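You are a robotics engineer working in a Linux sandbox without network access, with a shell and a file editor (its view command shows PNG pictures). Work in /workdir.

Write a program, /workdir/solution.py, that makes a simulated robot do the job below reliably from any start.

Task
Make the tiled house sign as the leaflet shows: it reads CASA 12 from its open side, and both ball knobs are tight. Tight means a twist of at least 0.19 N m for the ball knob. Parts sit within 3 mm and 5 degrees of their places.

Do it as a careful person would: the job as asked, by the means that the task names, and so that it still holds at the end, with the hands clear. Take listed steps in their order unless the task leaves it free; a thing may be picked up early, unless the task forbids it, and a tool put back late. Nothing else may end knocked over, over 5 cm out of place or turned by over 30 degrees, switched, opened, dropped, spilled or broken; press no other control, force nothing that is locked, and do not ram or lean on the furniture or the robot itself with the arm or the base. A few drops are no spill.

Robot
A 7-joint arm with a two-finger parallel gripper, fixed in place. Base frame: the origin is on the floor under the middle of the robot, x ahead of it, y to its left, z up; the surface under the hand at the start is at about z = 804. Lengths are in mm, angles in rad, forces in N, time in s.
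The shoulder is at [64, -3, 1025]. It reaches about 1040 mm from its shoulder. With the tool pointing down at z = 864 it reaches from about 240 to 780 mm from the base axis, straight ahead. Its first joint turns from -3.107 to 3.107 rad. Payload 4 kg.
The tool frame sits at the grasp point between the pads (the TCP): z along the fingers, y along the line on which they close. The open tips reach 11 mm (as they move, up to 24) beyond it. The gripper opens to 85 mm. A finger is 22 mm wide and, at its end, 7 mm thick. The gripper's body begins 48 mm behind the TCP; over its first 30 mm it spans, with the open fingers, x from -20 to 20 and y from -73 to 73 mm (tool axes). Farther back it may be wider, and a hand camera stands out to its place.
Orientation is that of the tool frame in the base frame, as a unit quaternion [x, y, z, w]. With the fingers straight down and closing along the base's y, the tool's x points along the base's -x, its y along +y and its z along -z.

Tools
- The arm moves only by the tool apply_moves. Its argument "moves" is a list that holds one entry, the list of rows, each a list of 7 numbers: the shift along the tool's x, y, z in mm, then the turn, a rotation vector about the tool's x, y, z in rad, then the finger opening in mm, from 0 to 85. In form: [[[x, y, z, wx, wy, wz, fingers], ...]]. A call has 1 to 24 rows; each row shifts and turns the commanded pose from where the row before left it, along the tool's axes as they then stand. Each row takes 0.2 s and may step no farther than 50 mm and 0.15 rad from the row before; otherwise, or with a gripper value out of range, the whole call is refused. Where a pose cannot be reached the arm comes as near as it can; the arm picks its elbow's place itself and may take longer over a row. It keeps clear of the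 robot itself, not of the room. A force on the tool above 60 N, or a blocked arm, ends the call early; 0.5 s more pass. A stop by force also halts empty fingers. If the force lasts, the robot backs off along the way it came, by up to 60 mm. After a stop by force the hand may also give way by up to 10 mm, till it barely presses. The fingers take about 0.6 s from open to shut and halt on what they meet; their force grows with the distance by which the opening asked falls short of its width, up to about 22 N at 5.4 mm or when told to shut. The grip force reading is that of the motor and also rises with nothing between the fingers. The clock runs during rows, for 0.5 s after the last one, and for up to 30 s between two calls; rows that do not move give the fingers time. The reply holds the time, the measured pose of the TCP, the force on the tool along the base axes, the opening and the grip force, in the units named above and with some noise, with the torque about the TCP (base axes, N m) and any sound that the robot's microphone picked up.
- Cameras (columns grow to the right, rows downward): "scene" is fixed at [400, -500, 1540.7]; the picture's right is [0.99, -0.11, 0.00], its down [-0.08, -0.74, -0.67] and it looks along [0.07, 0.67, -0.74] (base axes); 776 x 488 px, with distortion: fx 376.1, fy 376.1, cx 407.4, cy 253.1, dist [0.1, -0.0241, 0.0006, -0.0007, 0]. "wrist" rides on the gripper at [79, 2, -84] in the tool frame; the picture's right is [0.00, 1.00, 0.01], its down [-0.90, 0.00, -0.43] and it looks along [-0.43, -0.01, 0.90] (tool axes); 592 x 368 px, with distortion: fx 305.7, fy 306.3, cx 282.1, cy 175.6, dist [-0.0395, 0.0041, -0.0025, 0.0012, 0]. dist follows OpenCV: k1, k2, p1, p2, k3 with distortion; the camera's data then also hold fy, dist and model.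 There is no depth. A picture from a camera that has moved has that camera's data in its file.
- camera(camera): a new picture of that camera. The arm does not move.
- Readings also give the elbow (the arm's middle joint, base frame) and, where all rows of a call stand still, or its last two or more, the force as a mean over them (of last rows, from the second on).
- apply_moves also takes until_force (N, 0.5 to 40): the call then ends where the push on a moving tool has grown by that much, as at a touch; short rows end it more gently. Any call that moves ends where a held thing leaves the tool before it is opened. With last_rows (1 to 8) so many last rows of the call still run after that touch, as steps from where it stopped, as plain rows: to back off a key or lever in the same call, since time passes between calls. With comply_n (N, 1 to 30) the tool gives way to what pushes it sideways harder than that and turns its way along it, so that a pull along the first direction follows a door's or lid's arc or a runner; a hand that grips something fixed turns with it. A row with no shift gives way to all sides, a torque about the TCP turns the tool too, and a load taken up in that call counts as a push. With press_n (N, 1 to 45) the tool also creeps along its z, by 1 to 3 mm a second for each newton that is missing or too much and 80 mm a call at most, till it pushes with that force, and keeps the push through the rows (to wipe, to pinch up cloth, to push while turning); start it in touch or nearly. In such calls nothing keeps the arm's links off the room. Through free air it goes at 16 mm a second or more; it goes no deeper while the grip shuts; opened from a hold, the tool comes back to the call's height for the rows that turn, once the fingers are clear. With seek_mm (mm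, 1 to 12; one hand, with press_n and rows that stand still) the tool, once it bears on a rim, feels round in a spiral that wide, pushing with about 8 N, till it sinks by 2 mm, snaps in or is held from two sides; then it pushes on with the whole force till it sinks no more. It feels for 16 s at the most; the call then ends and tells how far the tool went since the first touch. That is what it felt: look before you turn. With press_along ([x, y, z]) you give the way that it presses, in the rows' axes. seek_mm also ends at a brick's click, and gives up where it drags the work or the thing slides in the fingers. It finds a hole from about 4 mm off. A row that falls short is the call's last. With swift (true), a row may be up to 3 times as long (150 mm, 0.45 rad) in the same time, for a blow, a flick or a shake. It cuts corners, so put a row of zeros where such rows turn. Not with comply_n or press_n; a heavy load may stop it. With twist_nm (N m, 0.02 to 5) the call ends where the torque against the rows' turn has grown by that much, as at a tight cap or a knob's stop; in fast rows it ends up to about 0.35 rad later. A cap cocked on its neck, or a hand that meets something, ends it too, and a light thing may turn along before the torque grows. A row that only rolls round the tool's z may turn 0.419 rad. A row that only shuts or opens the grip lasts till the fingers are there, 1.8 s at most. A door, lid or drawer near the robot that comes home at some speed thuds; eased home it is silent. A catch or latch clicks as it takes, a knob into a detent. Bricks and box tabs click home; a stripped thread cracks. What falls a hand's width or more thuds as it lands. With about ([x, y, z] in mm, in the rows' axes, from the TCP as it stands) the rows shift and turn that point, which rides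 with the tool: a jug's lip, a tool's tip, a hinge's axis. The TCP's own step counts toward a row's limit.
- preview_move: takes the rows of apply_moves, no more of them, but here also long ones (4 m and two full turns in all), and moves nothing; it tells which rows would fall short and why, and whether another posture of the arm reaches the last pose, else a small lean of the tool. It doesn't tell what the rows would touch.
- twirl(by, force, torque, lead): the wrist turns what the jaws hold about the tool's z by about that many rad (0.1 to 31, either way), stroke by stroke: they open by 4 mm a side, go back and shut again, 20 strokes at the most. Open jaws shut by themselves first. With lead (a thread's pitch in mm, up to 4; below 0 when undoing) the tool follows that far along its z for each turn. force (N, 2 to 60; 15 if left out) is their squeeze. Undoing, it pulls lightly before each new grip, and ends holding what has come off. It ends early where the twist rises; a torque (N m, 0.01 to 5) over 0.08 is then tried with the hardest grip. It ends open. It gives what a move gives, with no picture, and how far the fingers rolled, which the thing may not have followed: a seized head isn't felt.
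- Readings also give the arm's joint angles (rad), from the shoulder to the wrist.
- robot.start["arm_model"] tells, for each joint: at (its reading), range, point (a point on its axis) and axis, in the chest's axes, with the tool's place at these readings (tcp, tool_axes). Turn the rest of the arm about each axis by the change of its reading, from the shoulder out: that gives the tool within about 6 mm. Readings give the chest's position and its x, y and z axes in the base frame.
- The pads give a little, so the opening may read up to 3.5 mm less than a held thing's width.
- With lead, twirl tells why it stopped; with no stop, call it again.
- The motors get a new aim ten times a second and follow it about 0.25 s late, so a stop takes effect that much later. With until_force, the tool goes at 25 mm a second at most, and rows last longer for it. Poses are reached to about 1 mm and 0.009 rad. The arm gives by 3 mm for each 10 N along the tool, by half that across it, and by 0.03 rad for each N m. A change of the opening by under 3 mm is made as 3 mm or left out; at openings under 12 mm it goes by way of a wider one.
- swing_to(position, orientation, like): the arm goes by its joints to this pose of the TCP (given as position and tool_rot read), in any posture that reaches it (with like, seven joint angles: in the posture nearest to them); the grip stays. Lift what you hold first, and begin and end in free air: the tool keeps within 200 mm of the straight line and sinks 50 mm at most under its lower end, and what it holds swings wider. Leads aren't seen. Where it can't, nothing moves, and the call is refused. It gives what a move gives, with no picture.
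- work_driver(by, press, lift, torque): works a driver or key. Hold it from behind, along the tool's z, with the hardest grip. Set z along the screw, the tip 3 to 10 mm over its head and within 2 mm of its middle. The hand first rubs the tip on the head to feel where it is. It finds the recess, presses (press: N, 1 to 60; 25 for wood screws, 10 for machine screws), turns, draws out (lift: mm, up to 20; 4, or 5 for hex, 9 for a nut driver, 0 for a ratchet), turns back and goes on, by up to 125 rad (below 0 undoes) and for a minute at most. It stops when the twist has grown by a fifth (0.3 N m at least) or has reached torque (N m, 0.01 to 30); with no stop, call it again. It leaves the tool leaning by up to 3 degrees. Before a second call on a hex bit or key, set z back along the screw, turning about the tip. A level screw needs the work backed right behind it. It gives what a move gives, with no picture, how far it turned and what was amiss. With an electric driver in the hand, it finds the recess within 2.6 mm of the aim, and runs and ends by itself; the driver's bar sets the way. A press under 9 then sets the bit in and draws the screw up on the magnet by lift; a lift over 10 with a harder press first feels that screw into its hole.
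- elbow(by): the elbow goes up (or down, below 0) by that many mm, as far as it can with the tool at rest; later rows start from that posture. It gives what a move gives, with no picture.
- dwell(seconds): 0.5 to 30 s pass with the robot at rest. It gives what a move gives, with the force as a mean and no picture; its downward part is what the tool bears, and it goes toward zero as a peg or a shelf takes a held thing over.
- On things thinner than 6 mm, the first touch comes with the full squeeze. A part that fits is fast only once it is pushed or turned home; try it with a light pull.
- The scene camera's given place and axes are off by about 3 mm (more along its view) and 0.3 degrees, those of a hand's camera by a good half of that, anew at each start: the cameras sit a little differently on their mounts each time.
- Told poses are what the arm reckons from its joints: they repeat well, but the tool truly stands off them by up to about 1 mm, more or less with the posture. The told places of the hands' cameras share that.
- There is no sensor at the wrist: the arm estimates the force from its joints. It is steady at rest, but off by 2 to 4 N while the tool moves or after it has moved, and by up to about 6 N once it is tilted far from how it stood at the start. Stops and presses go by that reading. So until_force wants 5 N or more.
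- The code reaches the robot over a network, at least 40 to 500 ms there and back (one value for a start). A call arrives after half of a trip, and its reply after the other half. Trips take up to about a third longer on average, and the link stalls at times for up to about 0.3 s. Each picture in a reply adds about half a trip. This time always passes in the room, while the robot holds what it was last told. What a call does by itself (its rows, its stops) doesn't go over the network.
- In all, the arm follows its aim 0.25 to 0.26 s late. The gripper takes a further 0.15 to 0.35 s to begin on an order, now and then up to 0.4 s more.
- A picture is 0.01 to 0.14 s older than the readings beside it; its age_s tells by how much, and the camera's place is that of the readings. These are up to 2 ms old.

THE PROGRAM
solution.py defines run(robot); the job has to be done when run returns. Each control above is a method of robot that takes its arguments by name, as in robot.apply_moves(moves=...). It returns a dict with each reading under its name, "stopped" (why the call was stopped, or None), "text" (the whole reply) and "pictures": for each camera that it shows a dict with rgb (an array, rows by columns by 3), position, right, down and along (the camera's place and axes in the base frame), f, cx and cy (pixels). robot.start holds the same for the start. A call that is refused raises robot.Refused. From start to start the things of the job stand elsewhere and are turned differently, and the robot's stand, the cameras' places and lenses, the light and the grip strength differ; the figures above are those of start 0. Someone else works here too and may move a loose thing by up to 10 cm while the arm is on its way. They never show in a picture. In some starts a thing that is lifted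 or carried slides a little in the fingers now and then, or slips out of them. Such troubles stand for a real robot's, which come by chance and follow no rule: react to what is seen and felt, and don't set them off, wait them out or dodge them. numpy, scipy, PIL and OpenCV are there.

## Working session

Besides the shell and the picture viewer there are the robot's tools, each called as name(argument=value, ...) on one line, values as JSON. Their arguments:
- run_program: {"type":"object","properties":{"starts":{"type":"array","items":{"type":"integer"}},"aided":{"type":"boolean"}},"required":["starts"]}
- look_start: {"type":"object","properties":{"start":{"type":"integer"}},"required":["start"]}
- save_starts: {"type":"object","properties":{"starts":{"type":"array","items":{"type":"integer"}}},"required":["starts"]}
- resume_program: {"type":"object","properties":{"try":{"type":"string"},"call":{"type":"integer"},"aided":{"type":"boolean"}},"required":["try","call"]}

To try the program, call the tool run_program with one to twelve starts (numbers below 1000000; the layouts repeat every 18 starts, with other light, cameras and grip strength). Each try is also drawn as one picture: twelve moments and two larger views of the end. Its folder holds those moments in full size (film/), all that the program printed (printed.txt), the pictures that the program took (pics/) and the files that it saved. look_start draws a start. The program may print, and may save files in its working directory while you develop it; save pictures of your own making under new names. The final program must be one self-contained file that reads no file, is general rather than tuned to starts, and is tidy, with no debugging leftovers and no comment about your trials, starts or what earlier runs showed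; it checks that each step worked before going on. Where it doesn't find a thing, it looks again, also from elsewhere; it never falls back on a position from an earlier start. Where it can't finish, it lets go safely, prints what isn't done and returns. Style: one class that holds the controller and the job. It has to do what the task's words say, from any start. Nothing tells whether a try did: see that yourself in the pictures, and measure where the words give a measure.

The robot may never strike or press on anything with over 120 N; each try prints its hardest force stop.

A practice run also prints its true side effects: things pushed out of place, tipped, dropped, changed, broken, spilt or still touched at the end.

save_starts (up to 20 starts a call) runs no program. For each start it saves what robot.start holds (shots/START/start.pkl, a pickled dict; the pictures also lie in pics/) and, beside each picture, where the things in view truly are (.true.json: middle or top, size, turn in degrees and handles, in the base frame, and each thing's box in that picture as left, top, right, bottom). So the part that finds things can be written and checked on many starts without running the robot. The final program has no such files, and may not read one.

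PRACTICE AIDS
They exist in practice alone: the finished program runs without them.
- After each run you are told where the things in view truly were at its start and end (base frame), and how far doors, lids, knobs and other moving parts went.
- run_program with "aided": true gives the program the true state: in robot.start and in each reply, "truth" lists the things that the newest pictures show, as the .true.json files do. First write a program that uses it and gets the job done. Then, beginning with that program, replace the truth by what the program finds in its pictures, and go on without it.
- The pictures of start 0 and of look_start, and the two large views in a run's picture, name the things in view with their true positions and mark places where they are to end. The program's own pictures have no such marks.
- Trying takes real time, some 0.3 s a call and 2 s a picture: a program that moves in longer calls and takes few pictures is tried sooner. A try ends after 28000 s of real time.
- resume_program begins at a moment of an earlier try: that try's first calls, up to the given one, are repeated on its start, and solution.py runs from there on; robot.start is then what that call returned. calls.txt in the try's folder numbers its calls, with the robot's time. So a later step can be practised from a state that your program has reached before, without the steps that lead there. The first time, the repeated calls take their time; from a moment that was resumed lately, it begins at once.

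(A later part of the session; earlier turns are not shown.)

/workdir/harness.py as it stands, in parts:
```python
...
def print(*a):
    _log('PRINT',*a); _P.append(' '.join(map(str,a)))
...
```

run_program(starts=[180000,270002,360006,450009,540012,630013])

```text
start 180000: the program ran to its end; ended at 1740 s after 755 calls; force stops 0; side effects: none; picture: runs/038_start180000/film.png
truly, at the start (base frame, mm): sign frame middle [596.0, 167.0, 854.0], turned -83.0 degrees; letter s tile middle [443.0, 562.0, 850.0], turned 113.0 degrees; lemon tile middle [593.0, -281.0, 850.0], turned -80.0 degrees; number one tile middle [569.0, -159.0, 850.0], turned -80.0 degrees; letter a tile middle [614.0, -233.0, 850.0], turned -85.0 degrees; flower tile middle [519.0, 509.0, 850.0], turned -81.0 degrees; pillar middle [333.0, 508.0, 850.0], turned -15.0 degrees; letter a tile middle [413.0, 511.0, 850.0], turned 104.0 degrees; number two tile middle [483.0, 566.0, 850.0], turned -99.0 degrees; lemon tile middle [495.0, 439.0, 850.0], turned 96.0 degrees; letter c tile middle [499.0, -178.0, 850.0], turned 107.0 degrees; pillar middle [443.0, -210.0, 850.0], turned -154.0 degrees; top rail middle [416.0, 124.0, 839.0], turned 96.0 degrees; ball knob middle [402.0, 424.0, 825.0], turned 51.0 degrees; ball knob middle [432.0, -171.0, 825.0], turned -72.0 degrees; rail rest middle [431.0, 132.0, 813.0], turned -95.0 degrees
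truly, at the end (base frame, mm): sign frame middle [596.0, 167.0, 854.0], turned -83.0 degrees; letter s tile middle [591.0, 206.0, 848.0], turned -83.0 degrees; lemon tile middle [616.0, 12.0, 848.0], turned -83.0 degrees; number one tile middle [606.0, 90.0, 848.0], turned -83.0 degrees; letter a tile middle [596.0, 168.0, 848.0], turned -83.0 degrees; flower tile middle [601.0, 129.0, 848.0], turned -83.0 degrees; pillar middle [572.0, 363.0, 848.0], turned -16.0 degrees; letter a tile middle [587.0, 245.0, 848.0], turned -83.0 degrees; number two tile middle [610.0, 51.0, 848.0], turned -83.0 degrees; lemon tile middle [577.0, 322.0, 848.0], turned -83.0 degrees; letter c tile middle [582.0, 283.0, 848.0], turned -83.0 degrees; pillar middle [620.0, -28.0, 848.0], turned -60.0 degrees; top rail middle [596.0, 167.0, 908.0], turned 97.0 degrees; ball knob middle [572.0, 362.0, 911.0], turned -105.0 degrees; ball knob middle [620.0, -27.0, 911.0], turned -59.0 degrees; sign leaflet middle [759.0, 146.0, 937.0], turned -84.0 degrees
The sign is finished.

start 270002: the program ran to its end; ended at 1369 s after 645 calls; force stops 0; side effects: none; picture: runs/038_start270002/film.png
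truly, at the start (base frame, mm): sign frame middle [654.0, 73.0, 849.0], turned 85.0 degrees; letter s tile middle [618.0, 373.0, 844.0], turned 87.0 degrees; lemon tile middle [533.0, -231.0, 844.0], turned -81.0 degrees; number one tile middle [634.0, -182.0, 844.0], turned -97.0 degrees; letter a tile middle [630.0, -255.0, 844.0], turned -82.0 degrees; flower tile middle [525.0, 421.0, 844.0], turned 94.0 degrees; pillar middle [471.0, 506.0, 845.0], turned 5.0 degrees; letter a tile middle [530.0, 507.0, 844.0], turned 91.0 degrees; number two tile middle [626.0, 504.0, 844.0], turned 87.0 degrees; lemon tile middle [624.0, -310.0, 844.0], turned 84.0 degrees; letter c tile middle [602.0, 426.0, 844.0], turned -114.0 degrees; pillar middle [453.0, -253.0, 845.0], turned -131.0 degrees; top rail middle [463.0, 86.0, 838.0], turned 98.0 degrees; ball knob middle [534.0, 343.0, 813.0], turned -157.0 degrees; ball knob middle [407.0, -288.0, 811.0], turned 153.0 degrees; rail rest middle [454.0, 93.0, 808.0], turned -87.0 degrees
truly, at the end (base frame, mm): sign frame middle [654.0, 73.0, 849.0], turned 85.0 degrees; letter s tile middle [650.0, 34.0, 842.0], turned 85.0 degrees; lemon tile middle [640.0, -82.0, 842.0], turned 85.0 degrees; number one tile middle [661.0, 151.0, 842.0], turned 85.0 degrees; letter a tile middle [647.0, -5.0, 842.0], turned 85.0 degrees; flower tile middle [657.0, 112.0, 842.0], turned 85.0 degrees; pillar middle [672.0, 269.0, 843.0], turned 108.0 degrees; letter a tile middle [653.0, 73.0, 842.0], turned 85.0 degrees; number two tile middle [664.0, 190.0, 842.0], turned 85.0 degrees; lemon tile middle [668.0, 229.0, 842.0], turned 85.0 degrees; letter c tile middle [643.0, -44.0, 842.0], turned 85.0 degrees; pillar middle [637.0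, -123.0, 843.0], turned -55.0 degrees; top rail middle [654.0, 73.0, 902.0], turned 85.0 degrees; ball knob middle [671.0, 268.0, 905.0], turned 167.0 degrees; ball knob middle [636.0, -122.0, 905.0], turned -67.0 degrees; sign leaflet middle [816.0, 88.0, 931.0], turned -92.0 degrees
pillar: it is not under the hand
The sign is finished.

start 360006: the program ran to its end; ended at 1506 s after 746 calls; force stops 0; side effects: none; picture: runs/038_start360006/film.png
truly, at the start (base frame, mm): sign frame middle [701.0, 59.0, 856.0], turned -87.0 degrees; letter s tile middle [649.0, 419.0, 852.0], turned -83.0 degrees; lemon tile middle [553.0, 424.0, 852.0], turned -70.0 degrees; number one tile middle [640.0, 354.0, 852.0], turned 92.0 degrees; letter a tile middle [641.0, 484.0, 852.0], turned -83.0 degrees; flower tile middle [700.0, -357.0, 852.0], turned 93.0 degrees; pillar middle [472.0, 459.0, 853.0], turned -147.0 degrees; letter a tile middle [672.0, -238.0, 852.0], turned 78.0 degrees; number two tile middle [596.0, -230.0, 852.0], turned -74.0 degrees; lemon tile middle [697.0, -291.0, 852.0], turned 93.0 degrees; letter c tile middle [562.0, 474.0, 852.0], turned 97.0 degrees; pillar middle [520.0, -261.0, 853.0], turned -77.0 degrees; top rail middle [585.0, 72.0, 844.0], turned -84.0 degrees; ball knob middle [524.0, 269.0, 818.0], turned 143.0 degrees; ball knob middle [738.0, -180.0, 819.0], turned 152.0 degrees
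truly, at the end (base frame, mm): sign frame middle [700.0, 59.0, 856.0], turned -87.0 degrees; letter s tile middle [698.0, 98.0, 850.0], turned -87.0 degrees; lemon tile middle [692.0, 216.0, 850.0], turned -87.0 degrees; number one tile middle [704.0, -18.0, 850.0], turned -87.0 degrees; letter a tile middle [697.0, 137.0, 850.0], turned -87.0 degrees; flower tile middle [702.0, 20.0, 850.0], turned -87.0 degrees; pillar middle [691.0, 256.0, 851.0], turned -68.0 degrees; letter a tile middle [700.0, 60.0, 850.0], turned -87.0 degrees; number two tile middle [706.0, -58.0, 850.0], turned -87.0 degrees; lemon tile middle [708.0, -97.0, 850.0], turned -87.0 degrees; letter c tile middle [694.0, 176.0, 850.0], turned -87.0 degrees; pillar middle [710.0, -137.0, 851.0], turned 96.0 degrees; top rail middle [700.0, 59.0, 910.0], turned -87.0 degrees; ball knob middle [691.0, 255.0, 913.0], turned -37.0 degrees; ball knob middle [709.0, -136.0, 913.0], turned -156.0 degrees; sign leaflet middle [861.0, 67.0, 939.0], turned -87.0 degrees
pillar: it is not under the hand
knob: the part slipped out of the fingers
knob: it is no longer where it was
The sign is finished.

start 450009: the program ran to its end; ended at 1428 s after 674 calls; force stops 0; side effects: none; picture: runs/038_start450009/film.png
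truly, at the start (base frame, mm): sign frame middle [605.0, 122.0, 858.0], turned -83.0 degrees; letter s tile middle [475.0, 465.0, 853.0], turned -70.0 degrees; lemon tile middle [617.0, -240.0, 853.0], turned -81.0 degrees; number one tile middle [631.0, -295.0, 853.0], turned -94.0 degrees; letter a tile middle [544.0, 428.0, 853.0], turned 125.0 degrees; flower tile middle [626.0, -153.0, 853.0], turned -105.0 degrees; pillar middle [363.0, 444.0, 854.0], turned -161.0 degrees; letter a tile middle [546.0, -158.0, 853.0], turned 80.0 degrees; number two tile middle [541.0, 483.0, 853.0], turned -69.0 degrees; lemon tile middle [459.0, 515.0, 853.0], turned -75.0 degrees; letter c tile middle [503.0, 535.0, 853.0], turned 114.0 degrees; pillar middle [480.0, -162.0, 854.0], turned 174.0 degrees; top rail middle [466.0, 106.0, 843.0], turned 108.0 degrees; ball knob middle [443.0, -190.0, 822.0], turned -116.0 degrees; rail rest middle [483.0, 88.0, 817.0], turned -59.0 degrees; sign leaflet middle [755.0, 128.0, 940.0], turned -83.0 degrees
truly, at the end (base frame, mm): sign frame middle [605.0, 122.0, 858.0], turned -83.0 degrees; letter s tile middle [600.0, 161.0, 851.0], turned -83.0 degrees; lemon tile middle [623.0, -32.0, 851.0], turned -83.0 degrees; number one tile middle [614.0, 45.0, 851.0], turned -83.0 degrees; letter a tile middle [596.0, 200.0, 851.0], turned -83.0 degrees; flower tile middle [610.0, 83.0, 851.0], turned -83.0 degrees; pillar middle [581.0, 317.0, 852.0], turned -137.0 degrees; letter a tile middle [605.0, 122.0, 851.0], turned -83.0 degrees; number two tile middle [619.0, 6.0, 851.0], turned -83.0 degrees; lemon tile middle [586.0, 277.0, 851.0], turned -83.0 degrees; letter c tile middle [591.0, 238.0, 851.0], turned -83.0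 degrees; pillar middle [629.0, -73.0, 852.0], turned -103.0 degrees; top rail middle [605.0, 123.0, 911.0], turned 97.0 degrees; ball knob middle [581.0, 317.0, 914.0], turned 107.0 degrees; ball knob middle [628.0, -73.0, 914.0], turned -70.0 degrees; sign leaflet middle [755.0, 128.0, 940.0], turned -83.0 degrees
truly, parts that move: calculator one key slides from 0 (shut) to 2 (open) mm: -0 at the start, -0 to -0 on the way, -0 at the end; calculator clear key slides from 0 (shut) to 2 (open) mm: -0 at the start, -0 to -0 on the way, -0 at the end
The sign is finished.

start 540012: the program ran to its end; ended at 1341 s after 646 calls; force stops 0; side effects: none; picture: runs/038_start540012/film.png
truly, at the start (base frame, mm): sign frame middle [516.0, -104.0, 860.0], turned -97.0 degrees; letter s tile middle [449.0, -492.0, 855.0], turned 83.0 degrees; lemon tile middle [410.0, -355.0, 855.0], turned -95.0 degrees; number one tile middle [486.0, -363.0, 855.0], turned 80.0 degrees; letter a tile middle [521.0, 285.0, 855.0], turned 81.0 degrees; flower tile middle [486.0, -430.0, 855.0], turned 94.0 degrees; pillar middle [385.0, 320.0, 856.0], turned -176.0 degrees; letter a tile middle [456.0, 277.0, 855.0], turned 81.0 degrees; number two tile middle [547.0, 327.0, 855.0], turned -99.0 degrees; lemon tile middle [448.0, 350.0, 855.0], turned -109.0 degrees; letter c tile middle [504.0, 211.0, 855.0], turned -85.0 degrees; pillar middle [320.0, -355.0, 856.0], turned -44.0 degrees; top rail middle [383.0, -91.0, 849.0], turned -96.0 degrees; ball knob middle [332.0, 368.0, 822.0], turned 148.0 degrees; ball knob middle [426.0, -410.0, 830.0], turned -140.0 degrees; rail rest middle [383.0, -91.0, 819.0], turned -96.0 degrees
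truly, at the end (base frame, mm): sign frame middle [517.0, -104.0, 860.0], turned -96.0 degrees; letter s tile middle [521.0, -65.0, 853.0], turned -96.0 degrees; lemon tile middle [499.0, -260.0, 853.0], turned -96.0 degrees; number one tile middle [508.0, -182.0, 853.0], turned -96.0 degrees; letter a tile middle [526.0, -26.0, 853.0], turned -96.0 degrees; flower tile middle [512.0, -143.0, 853.0], turned -96.0 degrees; pillar middle [539.0, 91.0, 854.0], turned -128.0 degrees; letter a tile middle [517.0, -104.0, 853.0], turned -96.0 degrees; number two tile middle [504.0, -221.0, 853.0], turned -96.0 degrees; lemon tile middle [534.0, 51.0, 853.0], turned -96.0 degrees; letter c tile middle [530.0, 12.0, 853.0], turned -96.0 degrees; pillar middle [495.0, -299.0, 854.0], turned 27.0 degrees; top rail middle [517.0, -105.0, 913.0], turned -97.0 degrees; ball knob middle [539.0, 91.0, 916.0], turned -137.0 degrees; ball knob middle [495.0, -299.0, 916.0], turned -38.0 degrees; right tile rack middle [387.0, -424.0, 825.0], turned -96.0 degrees
truly, parts that move: calculator one key slides from 0 (shut) to 2 (open) mm: -0 at the start, -0 to -0 on the way, -0 at the end
The sign is finished.

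start 630013: the program ran to its end; ended at 1402 s after 652 calls; force stops 0; side effects: none; picture: runs/038_start630013/film.png
truly, at the start (base frame, mm): sign frame middle [584.0, 81.0, 859.0], turned -80.0 degrees; letter s tile middle [611.0, -272.0, 854.0], turned 118.0 degrees; lemon tile middle [424.0, 457.0, 854.0], turned -84.0 degrees; number one tile middle [492.0, 400.0, 854.0], turned 93.0 degrees; letter a tile middle [484.0, 469.0, 854.0], turned 101.0 degrees; flower tile middle [530.0, -220.0, 854.0], turned 119.0 degrees; pillar middle [375.0, 416.0, 855.0], turned -122.0 degrees; letter a tile middle [575.0, -208.0, 854.0], turned 117.0 degrees; number two tile middle [443.0, 395.0, 854.0], turned -81.0 degrees; lemon tile middle [489.0, 340.0, 854.0], turned 93.0 degrees; letter c tile middle [634.0, -327.0, 854.0], turned 120.0 degrees; pillar middle [442.0, -271.0, 855.0], turned -127.0 degrees; top rail middle [374.0, 55.0, 819.0], turned -89.0 degrees; ball knob middle [375.0, 468.0, 829.0], turned -130.0 degrees; ball knob middle [555.0, -327.0, 829.0], turned 46.0 degrees; rail rest middle [436.0, 30.0, 818.0], turned -87.0 degrees
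truly, at the end (base frame, mm): sign frame middle [584.0, 81.0, 859.0], turned -80.0 degrees; letter s tile middle [577.0, 119.0, 852.0], turned -80.0 degrees; lemon tile middle [612.0, -73.0, 852.0], turned -80.0 degrees; number one tile middle [597.0, 4.0, 852.0], turned -80.0 degrees; letter a tile middle [570.0, 158.0, 852.0], turned -80.0 degrees; flower tile middle [591.0, 42.0, 852.0], turned -80.0 degrees; pillar middle [549.0, 274.0, 853.0], turned -148.0 degrees; letter a tile middle [584.0, 80.0, 852.0], turned -80.0 degrees; number two tile middle [604.0, -34.0, 852.0], turned -80.0 degrees; lemon tile middle [556.0, 234.0, 852.0], turned -80.0 degrees; letter c tile middle [563.0, 195.0, 852.0], turned -80.0 degrees; pillar middle [618.0, -112.0, 853.0], turned -143.0 degrees; top rail middle [583.0, 80.0, 912.0], turned -80.0 degrees; ball knob middle [549.0, 274.0, 915.0], turned -122.0 degrees; ball knob middle [618.0, -112.0, 915.0], turned 80.0 degrees; sign leaflet middle [748.0, 89.0, 941.0], turned -85.0 degrees
The sign is finished.
```

```bash
cd /workdir && cat > tmp/chk038.py <<'EOF'
import numpy as np
R={
180000:((596,167,854,-83),dict(S=(591,206,848,-83),L2=(616,12,848,-83),N1=(606,90,848,-83),A2=(596,168,848,-83),F=(601,129,848,-83),A1=(587,245,848,-83),N2=(610,51,848,-83),L1=(577,322,848,-83),C=(582,283,848,-83)),[(572,363,848),(620,-28,848)],(596,167,908),[(572,362,911),(620,-27,911)]),
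270002:((654,73,849,85),dict(S=(650,34,842,85),L1=(640,-82,842,85),N1=(661,151,842,85),A1=(647,-5,842,85),F=(657,112,842,85),A2=(653,73,842,85),N2=(664,190,842,85),L2=(668,229,842,85),C=(643,-44,842,85)),[(672,269,843),(637,-123,843)],(654,73,902),[(671,268,905),(636,-122,905)]),
360006:((700,59,856,-87),dict(S=(698,98,850,-87),L1=(692,216,850,-87),N1=(704,-18,850,-87),A1=(697,137,850,-87),F=(702,20,850,-87),A2=(700,60,850,-87),N2=(706,-58,850,-87),L2=(708,-97,850,-87),C=(694,176,850,-87)),[(691,256,851),(710,-137,851)],(700,59,910),[(691,255,913),(709,-136,913)]),
450009:((605,122,858,-83),dict(S=(600,161,851,-83),L2=(623,-32,851,-83),N1=(614,45,851,-83),A1=(596,200,851,-83),F=(610,83,851,-83),A2=(605,122,851,-83),N2=(619,6,851,-83),L1=(586,277,851,-83),C=(591,238,851,-83)),[(581,317,852),(629,-73,852)],(605,123,911),[(581,317,914),(628,-73,914)]),
540012:((517,-104,860,-96.5),dict(S=(521,-65,853,-96),L2=(499,-260,853,-96),N1=(508,-182,853,-96),A1=(526,-26,853,-96),F=(512,-143,853,-96),A2=(517,-104,853,-96),N2=(504,-221,853,-96),L1=(534,51,853,-96),C=(530,12,853,-96)),[(539,91,854),(495,-299,854)],(517,-105,913),[(539,91,916),(495,-299,916)]),
630013:((584,81,859,-80),dict(S=(577,119,852,-80),L2=(612,-73,852,-80),N1=(597,4,852,-80),A1=(570,158,852,-80),F=(591,42,852,-80),A2=(584,80,852,-80),N2=(604,-34,852,-80),L1=(556,234,852,-80),C=(563,195,852,-80)),[(549,274,853),(618,-112,853)],(583,80,912),[(549,274,915),(618,-112,915)]),
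}
for s,(f,t,p,r,k) in R.items():
    a=np.radians(f[3]);u=np.array([np.cos(a),np.sin(a)]);v=np.array([-u[1],u[0]])
    loc=lambda q:(round(float((np.array(q[:2])-f[:2])@u),1),round(float((np.array(q[:2])-f[:2])@v),1),q[2]-f[2])
    print(s,[(n,)+loc(t[n]) for n in sorted(t,key=lambda n:loc(t[n])[0])])
    print('   pillars',[loc(q) for q in p],'rail',loc(r),'knobs',[loc(q) for q in k])
EOF
python3 tmp/chk038.py; md5sum solution.py; for d in runs/038_*; do echo $d; cat $d/printed.txt; done
```

```text
180000 [('L1', -156.2, 0.0, -6), ('C', -116.8, 0.2, -6), ('A1', -78.5, 0.6, -6), ('S', -39.3, -0.2, -6), ('A2', -1.0, 0.1, -6), ('F', 38.3, 0.3, -6), ('N1', 77.6, 0.5, -6), ('N2', 116.8, -0.2, -6), ('L2', 156.3, 1.0, -6)]
   pillars [(-197.5, 0.1, -6), (196.5, 0.1, -6)] rail (0.0, 0.0, 54) knobs [(-196.5, -0.1, 57), (195.5, 0.2, 57)]
270002 [('L1', -155.6, 0.4, -7), ('C', -117.5, 0.8, -7), ('A1', -78.3, 0.2, -7), ('S', -39.2, 0.6, -7), ('A2', -0.1, 1.0, -7), ('F', 39.1, 0.4, -7), ('N1', 78.3, -0.2, -7), ('N2', 117.4, 0.2, -7), ('L2', 156.6, -0.4, -7)]
   pillars [(196.8, -0.8, -6), (-196.7, -0.1, -6)] rail (0.0, 0.0, 53) knobs [(195.7, 0.1, 56), (-195.8, 0.9, 56)]
360006 [('L1', -157.2, 0.2, -6), ('C', -117.2, 0.1, -6), ('A1', -78.1, 1.1, -6), ('S', -39.1, 0.0, -6), ('A2', -1.0, 0.1, -6), ('F', 39.1, -0.0, -6), ('N1', 77.1, -0.0, -6), ('N2', 117.2, -0.1, -6), ('L2', 156.2, -0.2, -6)]
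   pillars [(-197.2, 1.3, -5), (196.3, -0.3, -5)] rail (0.0, 0.0, 54) knobs [(-196.2, 1.3, 57), (195.2, -1.2, 57)]
450009 [('L1', -156.2, 0.0, -7), ('C', -116.8, 0.2, -7), ('A1', -78.5, 0.6, -7), ('S', -39.3, -0.2, -7), ('A2', 0.0, 0.0, -7), ('F', 39.3, 0.2, -7), ('N1', 77.5, -0.5, -7), ('N2', 116.8, -0.2, -7), ('L2', 155.0, -0.9, -7)]
   pillars [(-196.5, -0.1, -6), (196.5, 0.1, -6)] rail (-1.0, 0.1, 53) knobs [(-196.5, -0.1, 56), (196.3, -0.9, 56)]
540012 [('L1', -155.9, -0.7, -7), ('C', -116.7, -0.2, -7), ('A1', -78.5, 0.1, -7), ('S', -39.2, -0.4, -7), ('A2', 0.0, 0.0, -7), ('F', 39.3, -0.6, -7), ('N1', 78.5, -0.1, -7), ('N2', 117.7, 0.3, -7), ('L2', 157.0, -0.2, -7)]
   pillars [(-196.2, -0.2, -6), (196.2, 0.2, -6)] rail (1.0, 0.1, 53) knobs [(-196.2, -0.2, 56), (196.2, 0.2, 56)]
630013 [('L1', -155.5, -1.0, -7), ('C', -115.9, -0.9, -7), ('A1', -78.3, -0.4, -7), ('S', -38.6, -0.3, -7), ('A2', 1.0, -0.2, -7), ('F', 39.6, 0.1, -7), ('N1', 78.1, -0.6, -7), ('N2', 116.7, -0.3, -7), ('L2', 156.5, 0.8, -7)]
   pillars [(-196.1, -1.0, -6), (196.0, -0.0, -6)] rail (0.8, -1.2, 53) knobs [(-196.1, -1.0, 56), (196.0, -0.0, 56)]
fd4132e68abc1dc391739642833203bc  solution.py
runs/038_start180000
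The sign is finished.
runs/038_start270002
pillar: it is not under the hand
The sign is finished.
runs/038_start360006
pillar: it is not under the hand
knob: the part slipped out of the fingers
knob: it is no longer where it was
The sign is finished.
runs/038_start450009
The sign is finished.
runs/038_start540012
The sign is finished.
runs/038_start630013
The sign is finished.
```

View /workdir/runs/038_start360006/film.png

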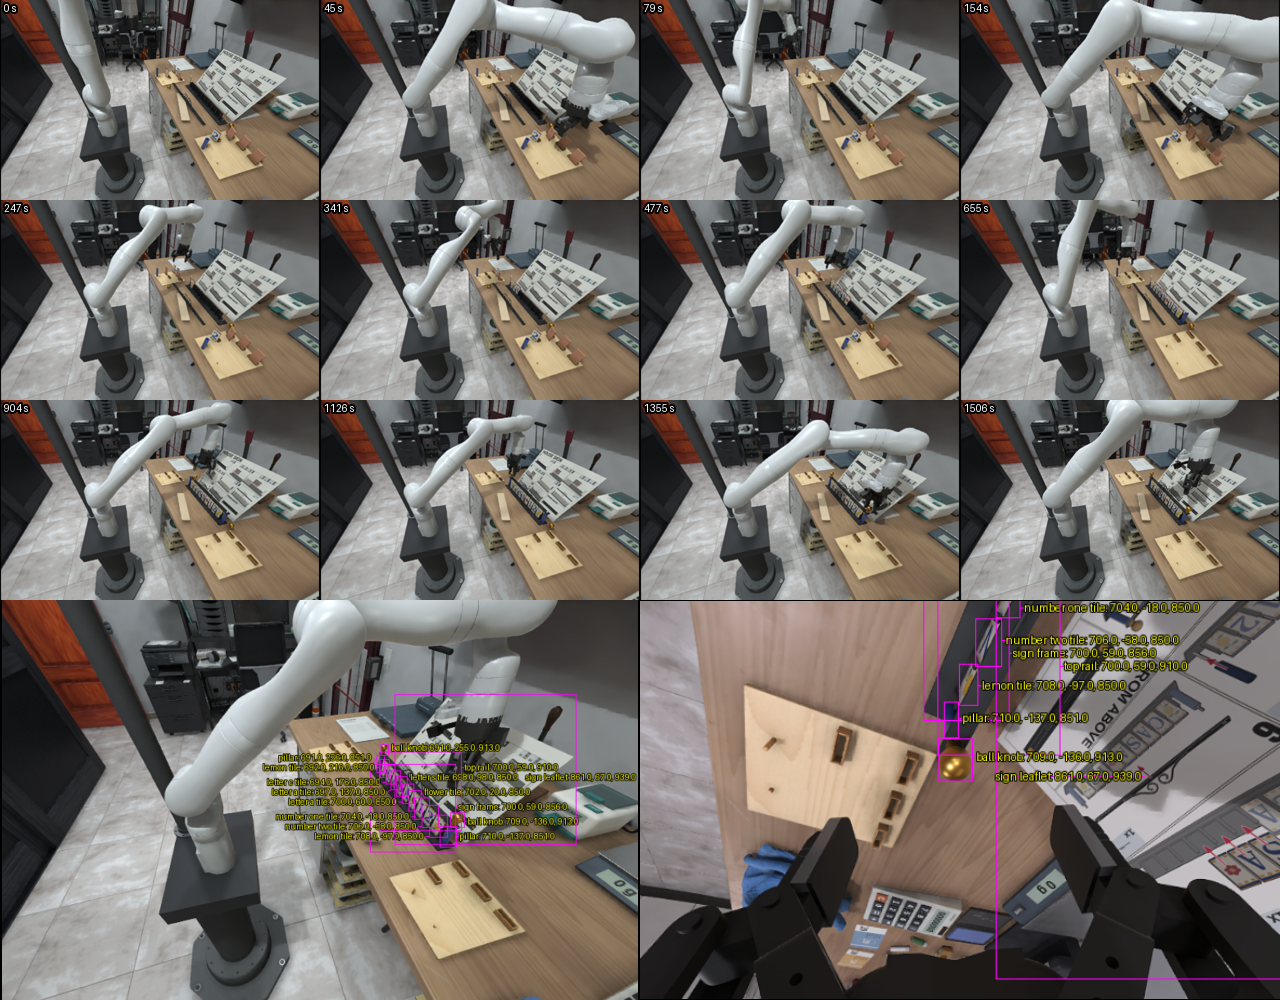

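View /workdir/runs/038_start270002/film.png

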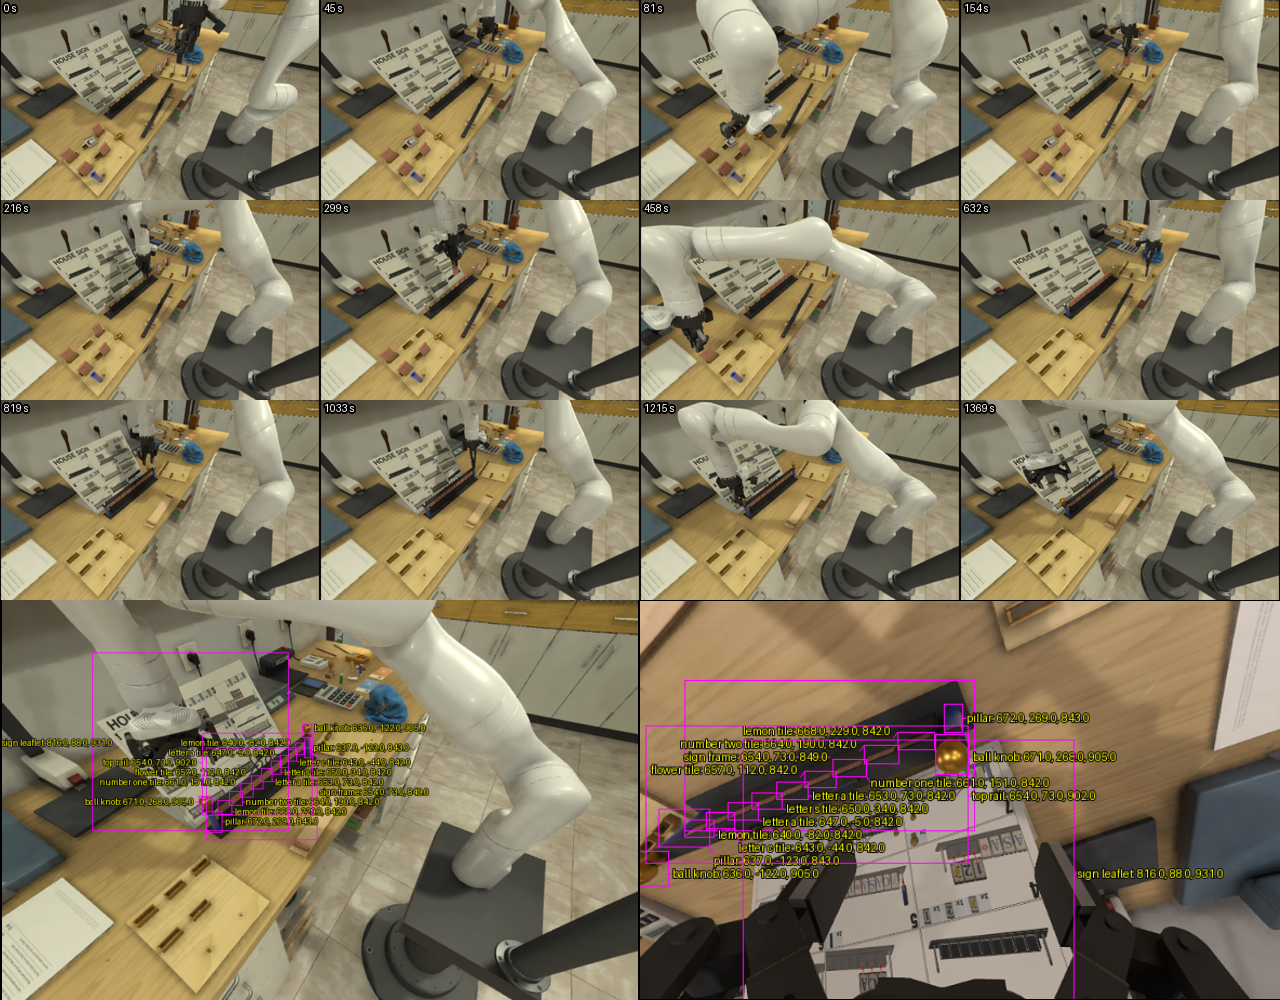

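```bash
cd /workdir && python3 -m py_compile solution.py && grep -nE "^class |^def run|^import|^from" solution.py; echo ---; grep -nE "open\(|imread|imwrite|pickle|np\.load|np\.save|truth|TODO|debug|sleep" solution.py; echo ---; grep -niE "#.*(trial|earlier run|start [0-9])" solution.py; grep -n "print(" solution.py; md5sum solution.py
```

```text
6:import itertools
7:from collections import Counter
8:from contextlib import suppress
9:from types import SimpleNamespace as Record
11:import cv2
12:import numpy as np
13:from scipy import ndimage
14:from scipy.spatial import cKDTree
15:from scipy.spatial.transform import Rotation
799:class SignBuilder:
1498:def run(robot):
---
---
1483:                print(f"{name}: {setback}")
1485:                print(f"{name}: {loss}")
1495:        print("Not done: " + ", ".join(kind for kind, _ in steps) if steps else "The sign is finished.")
fd4132e68abc1dc391739642833203bc  solution.py
```

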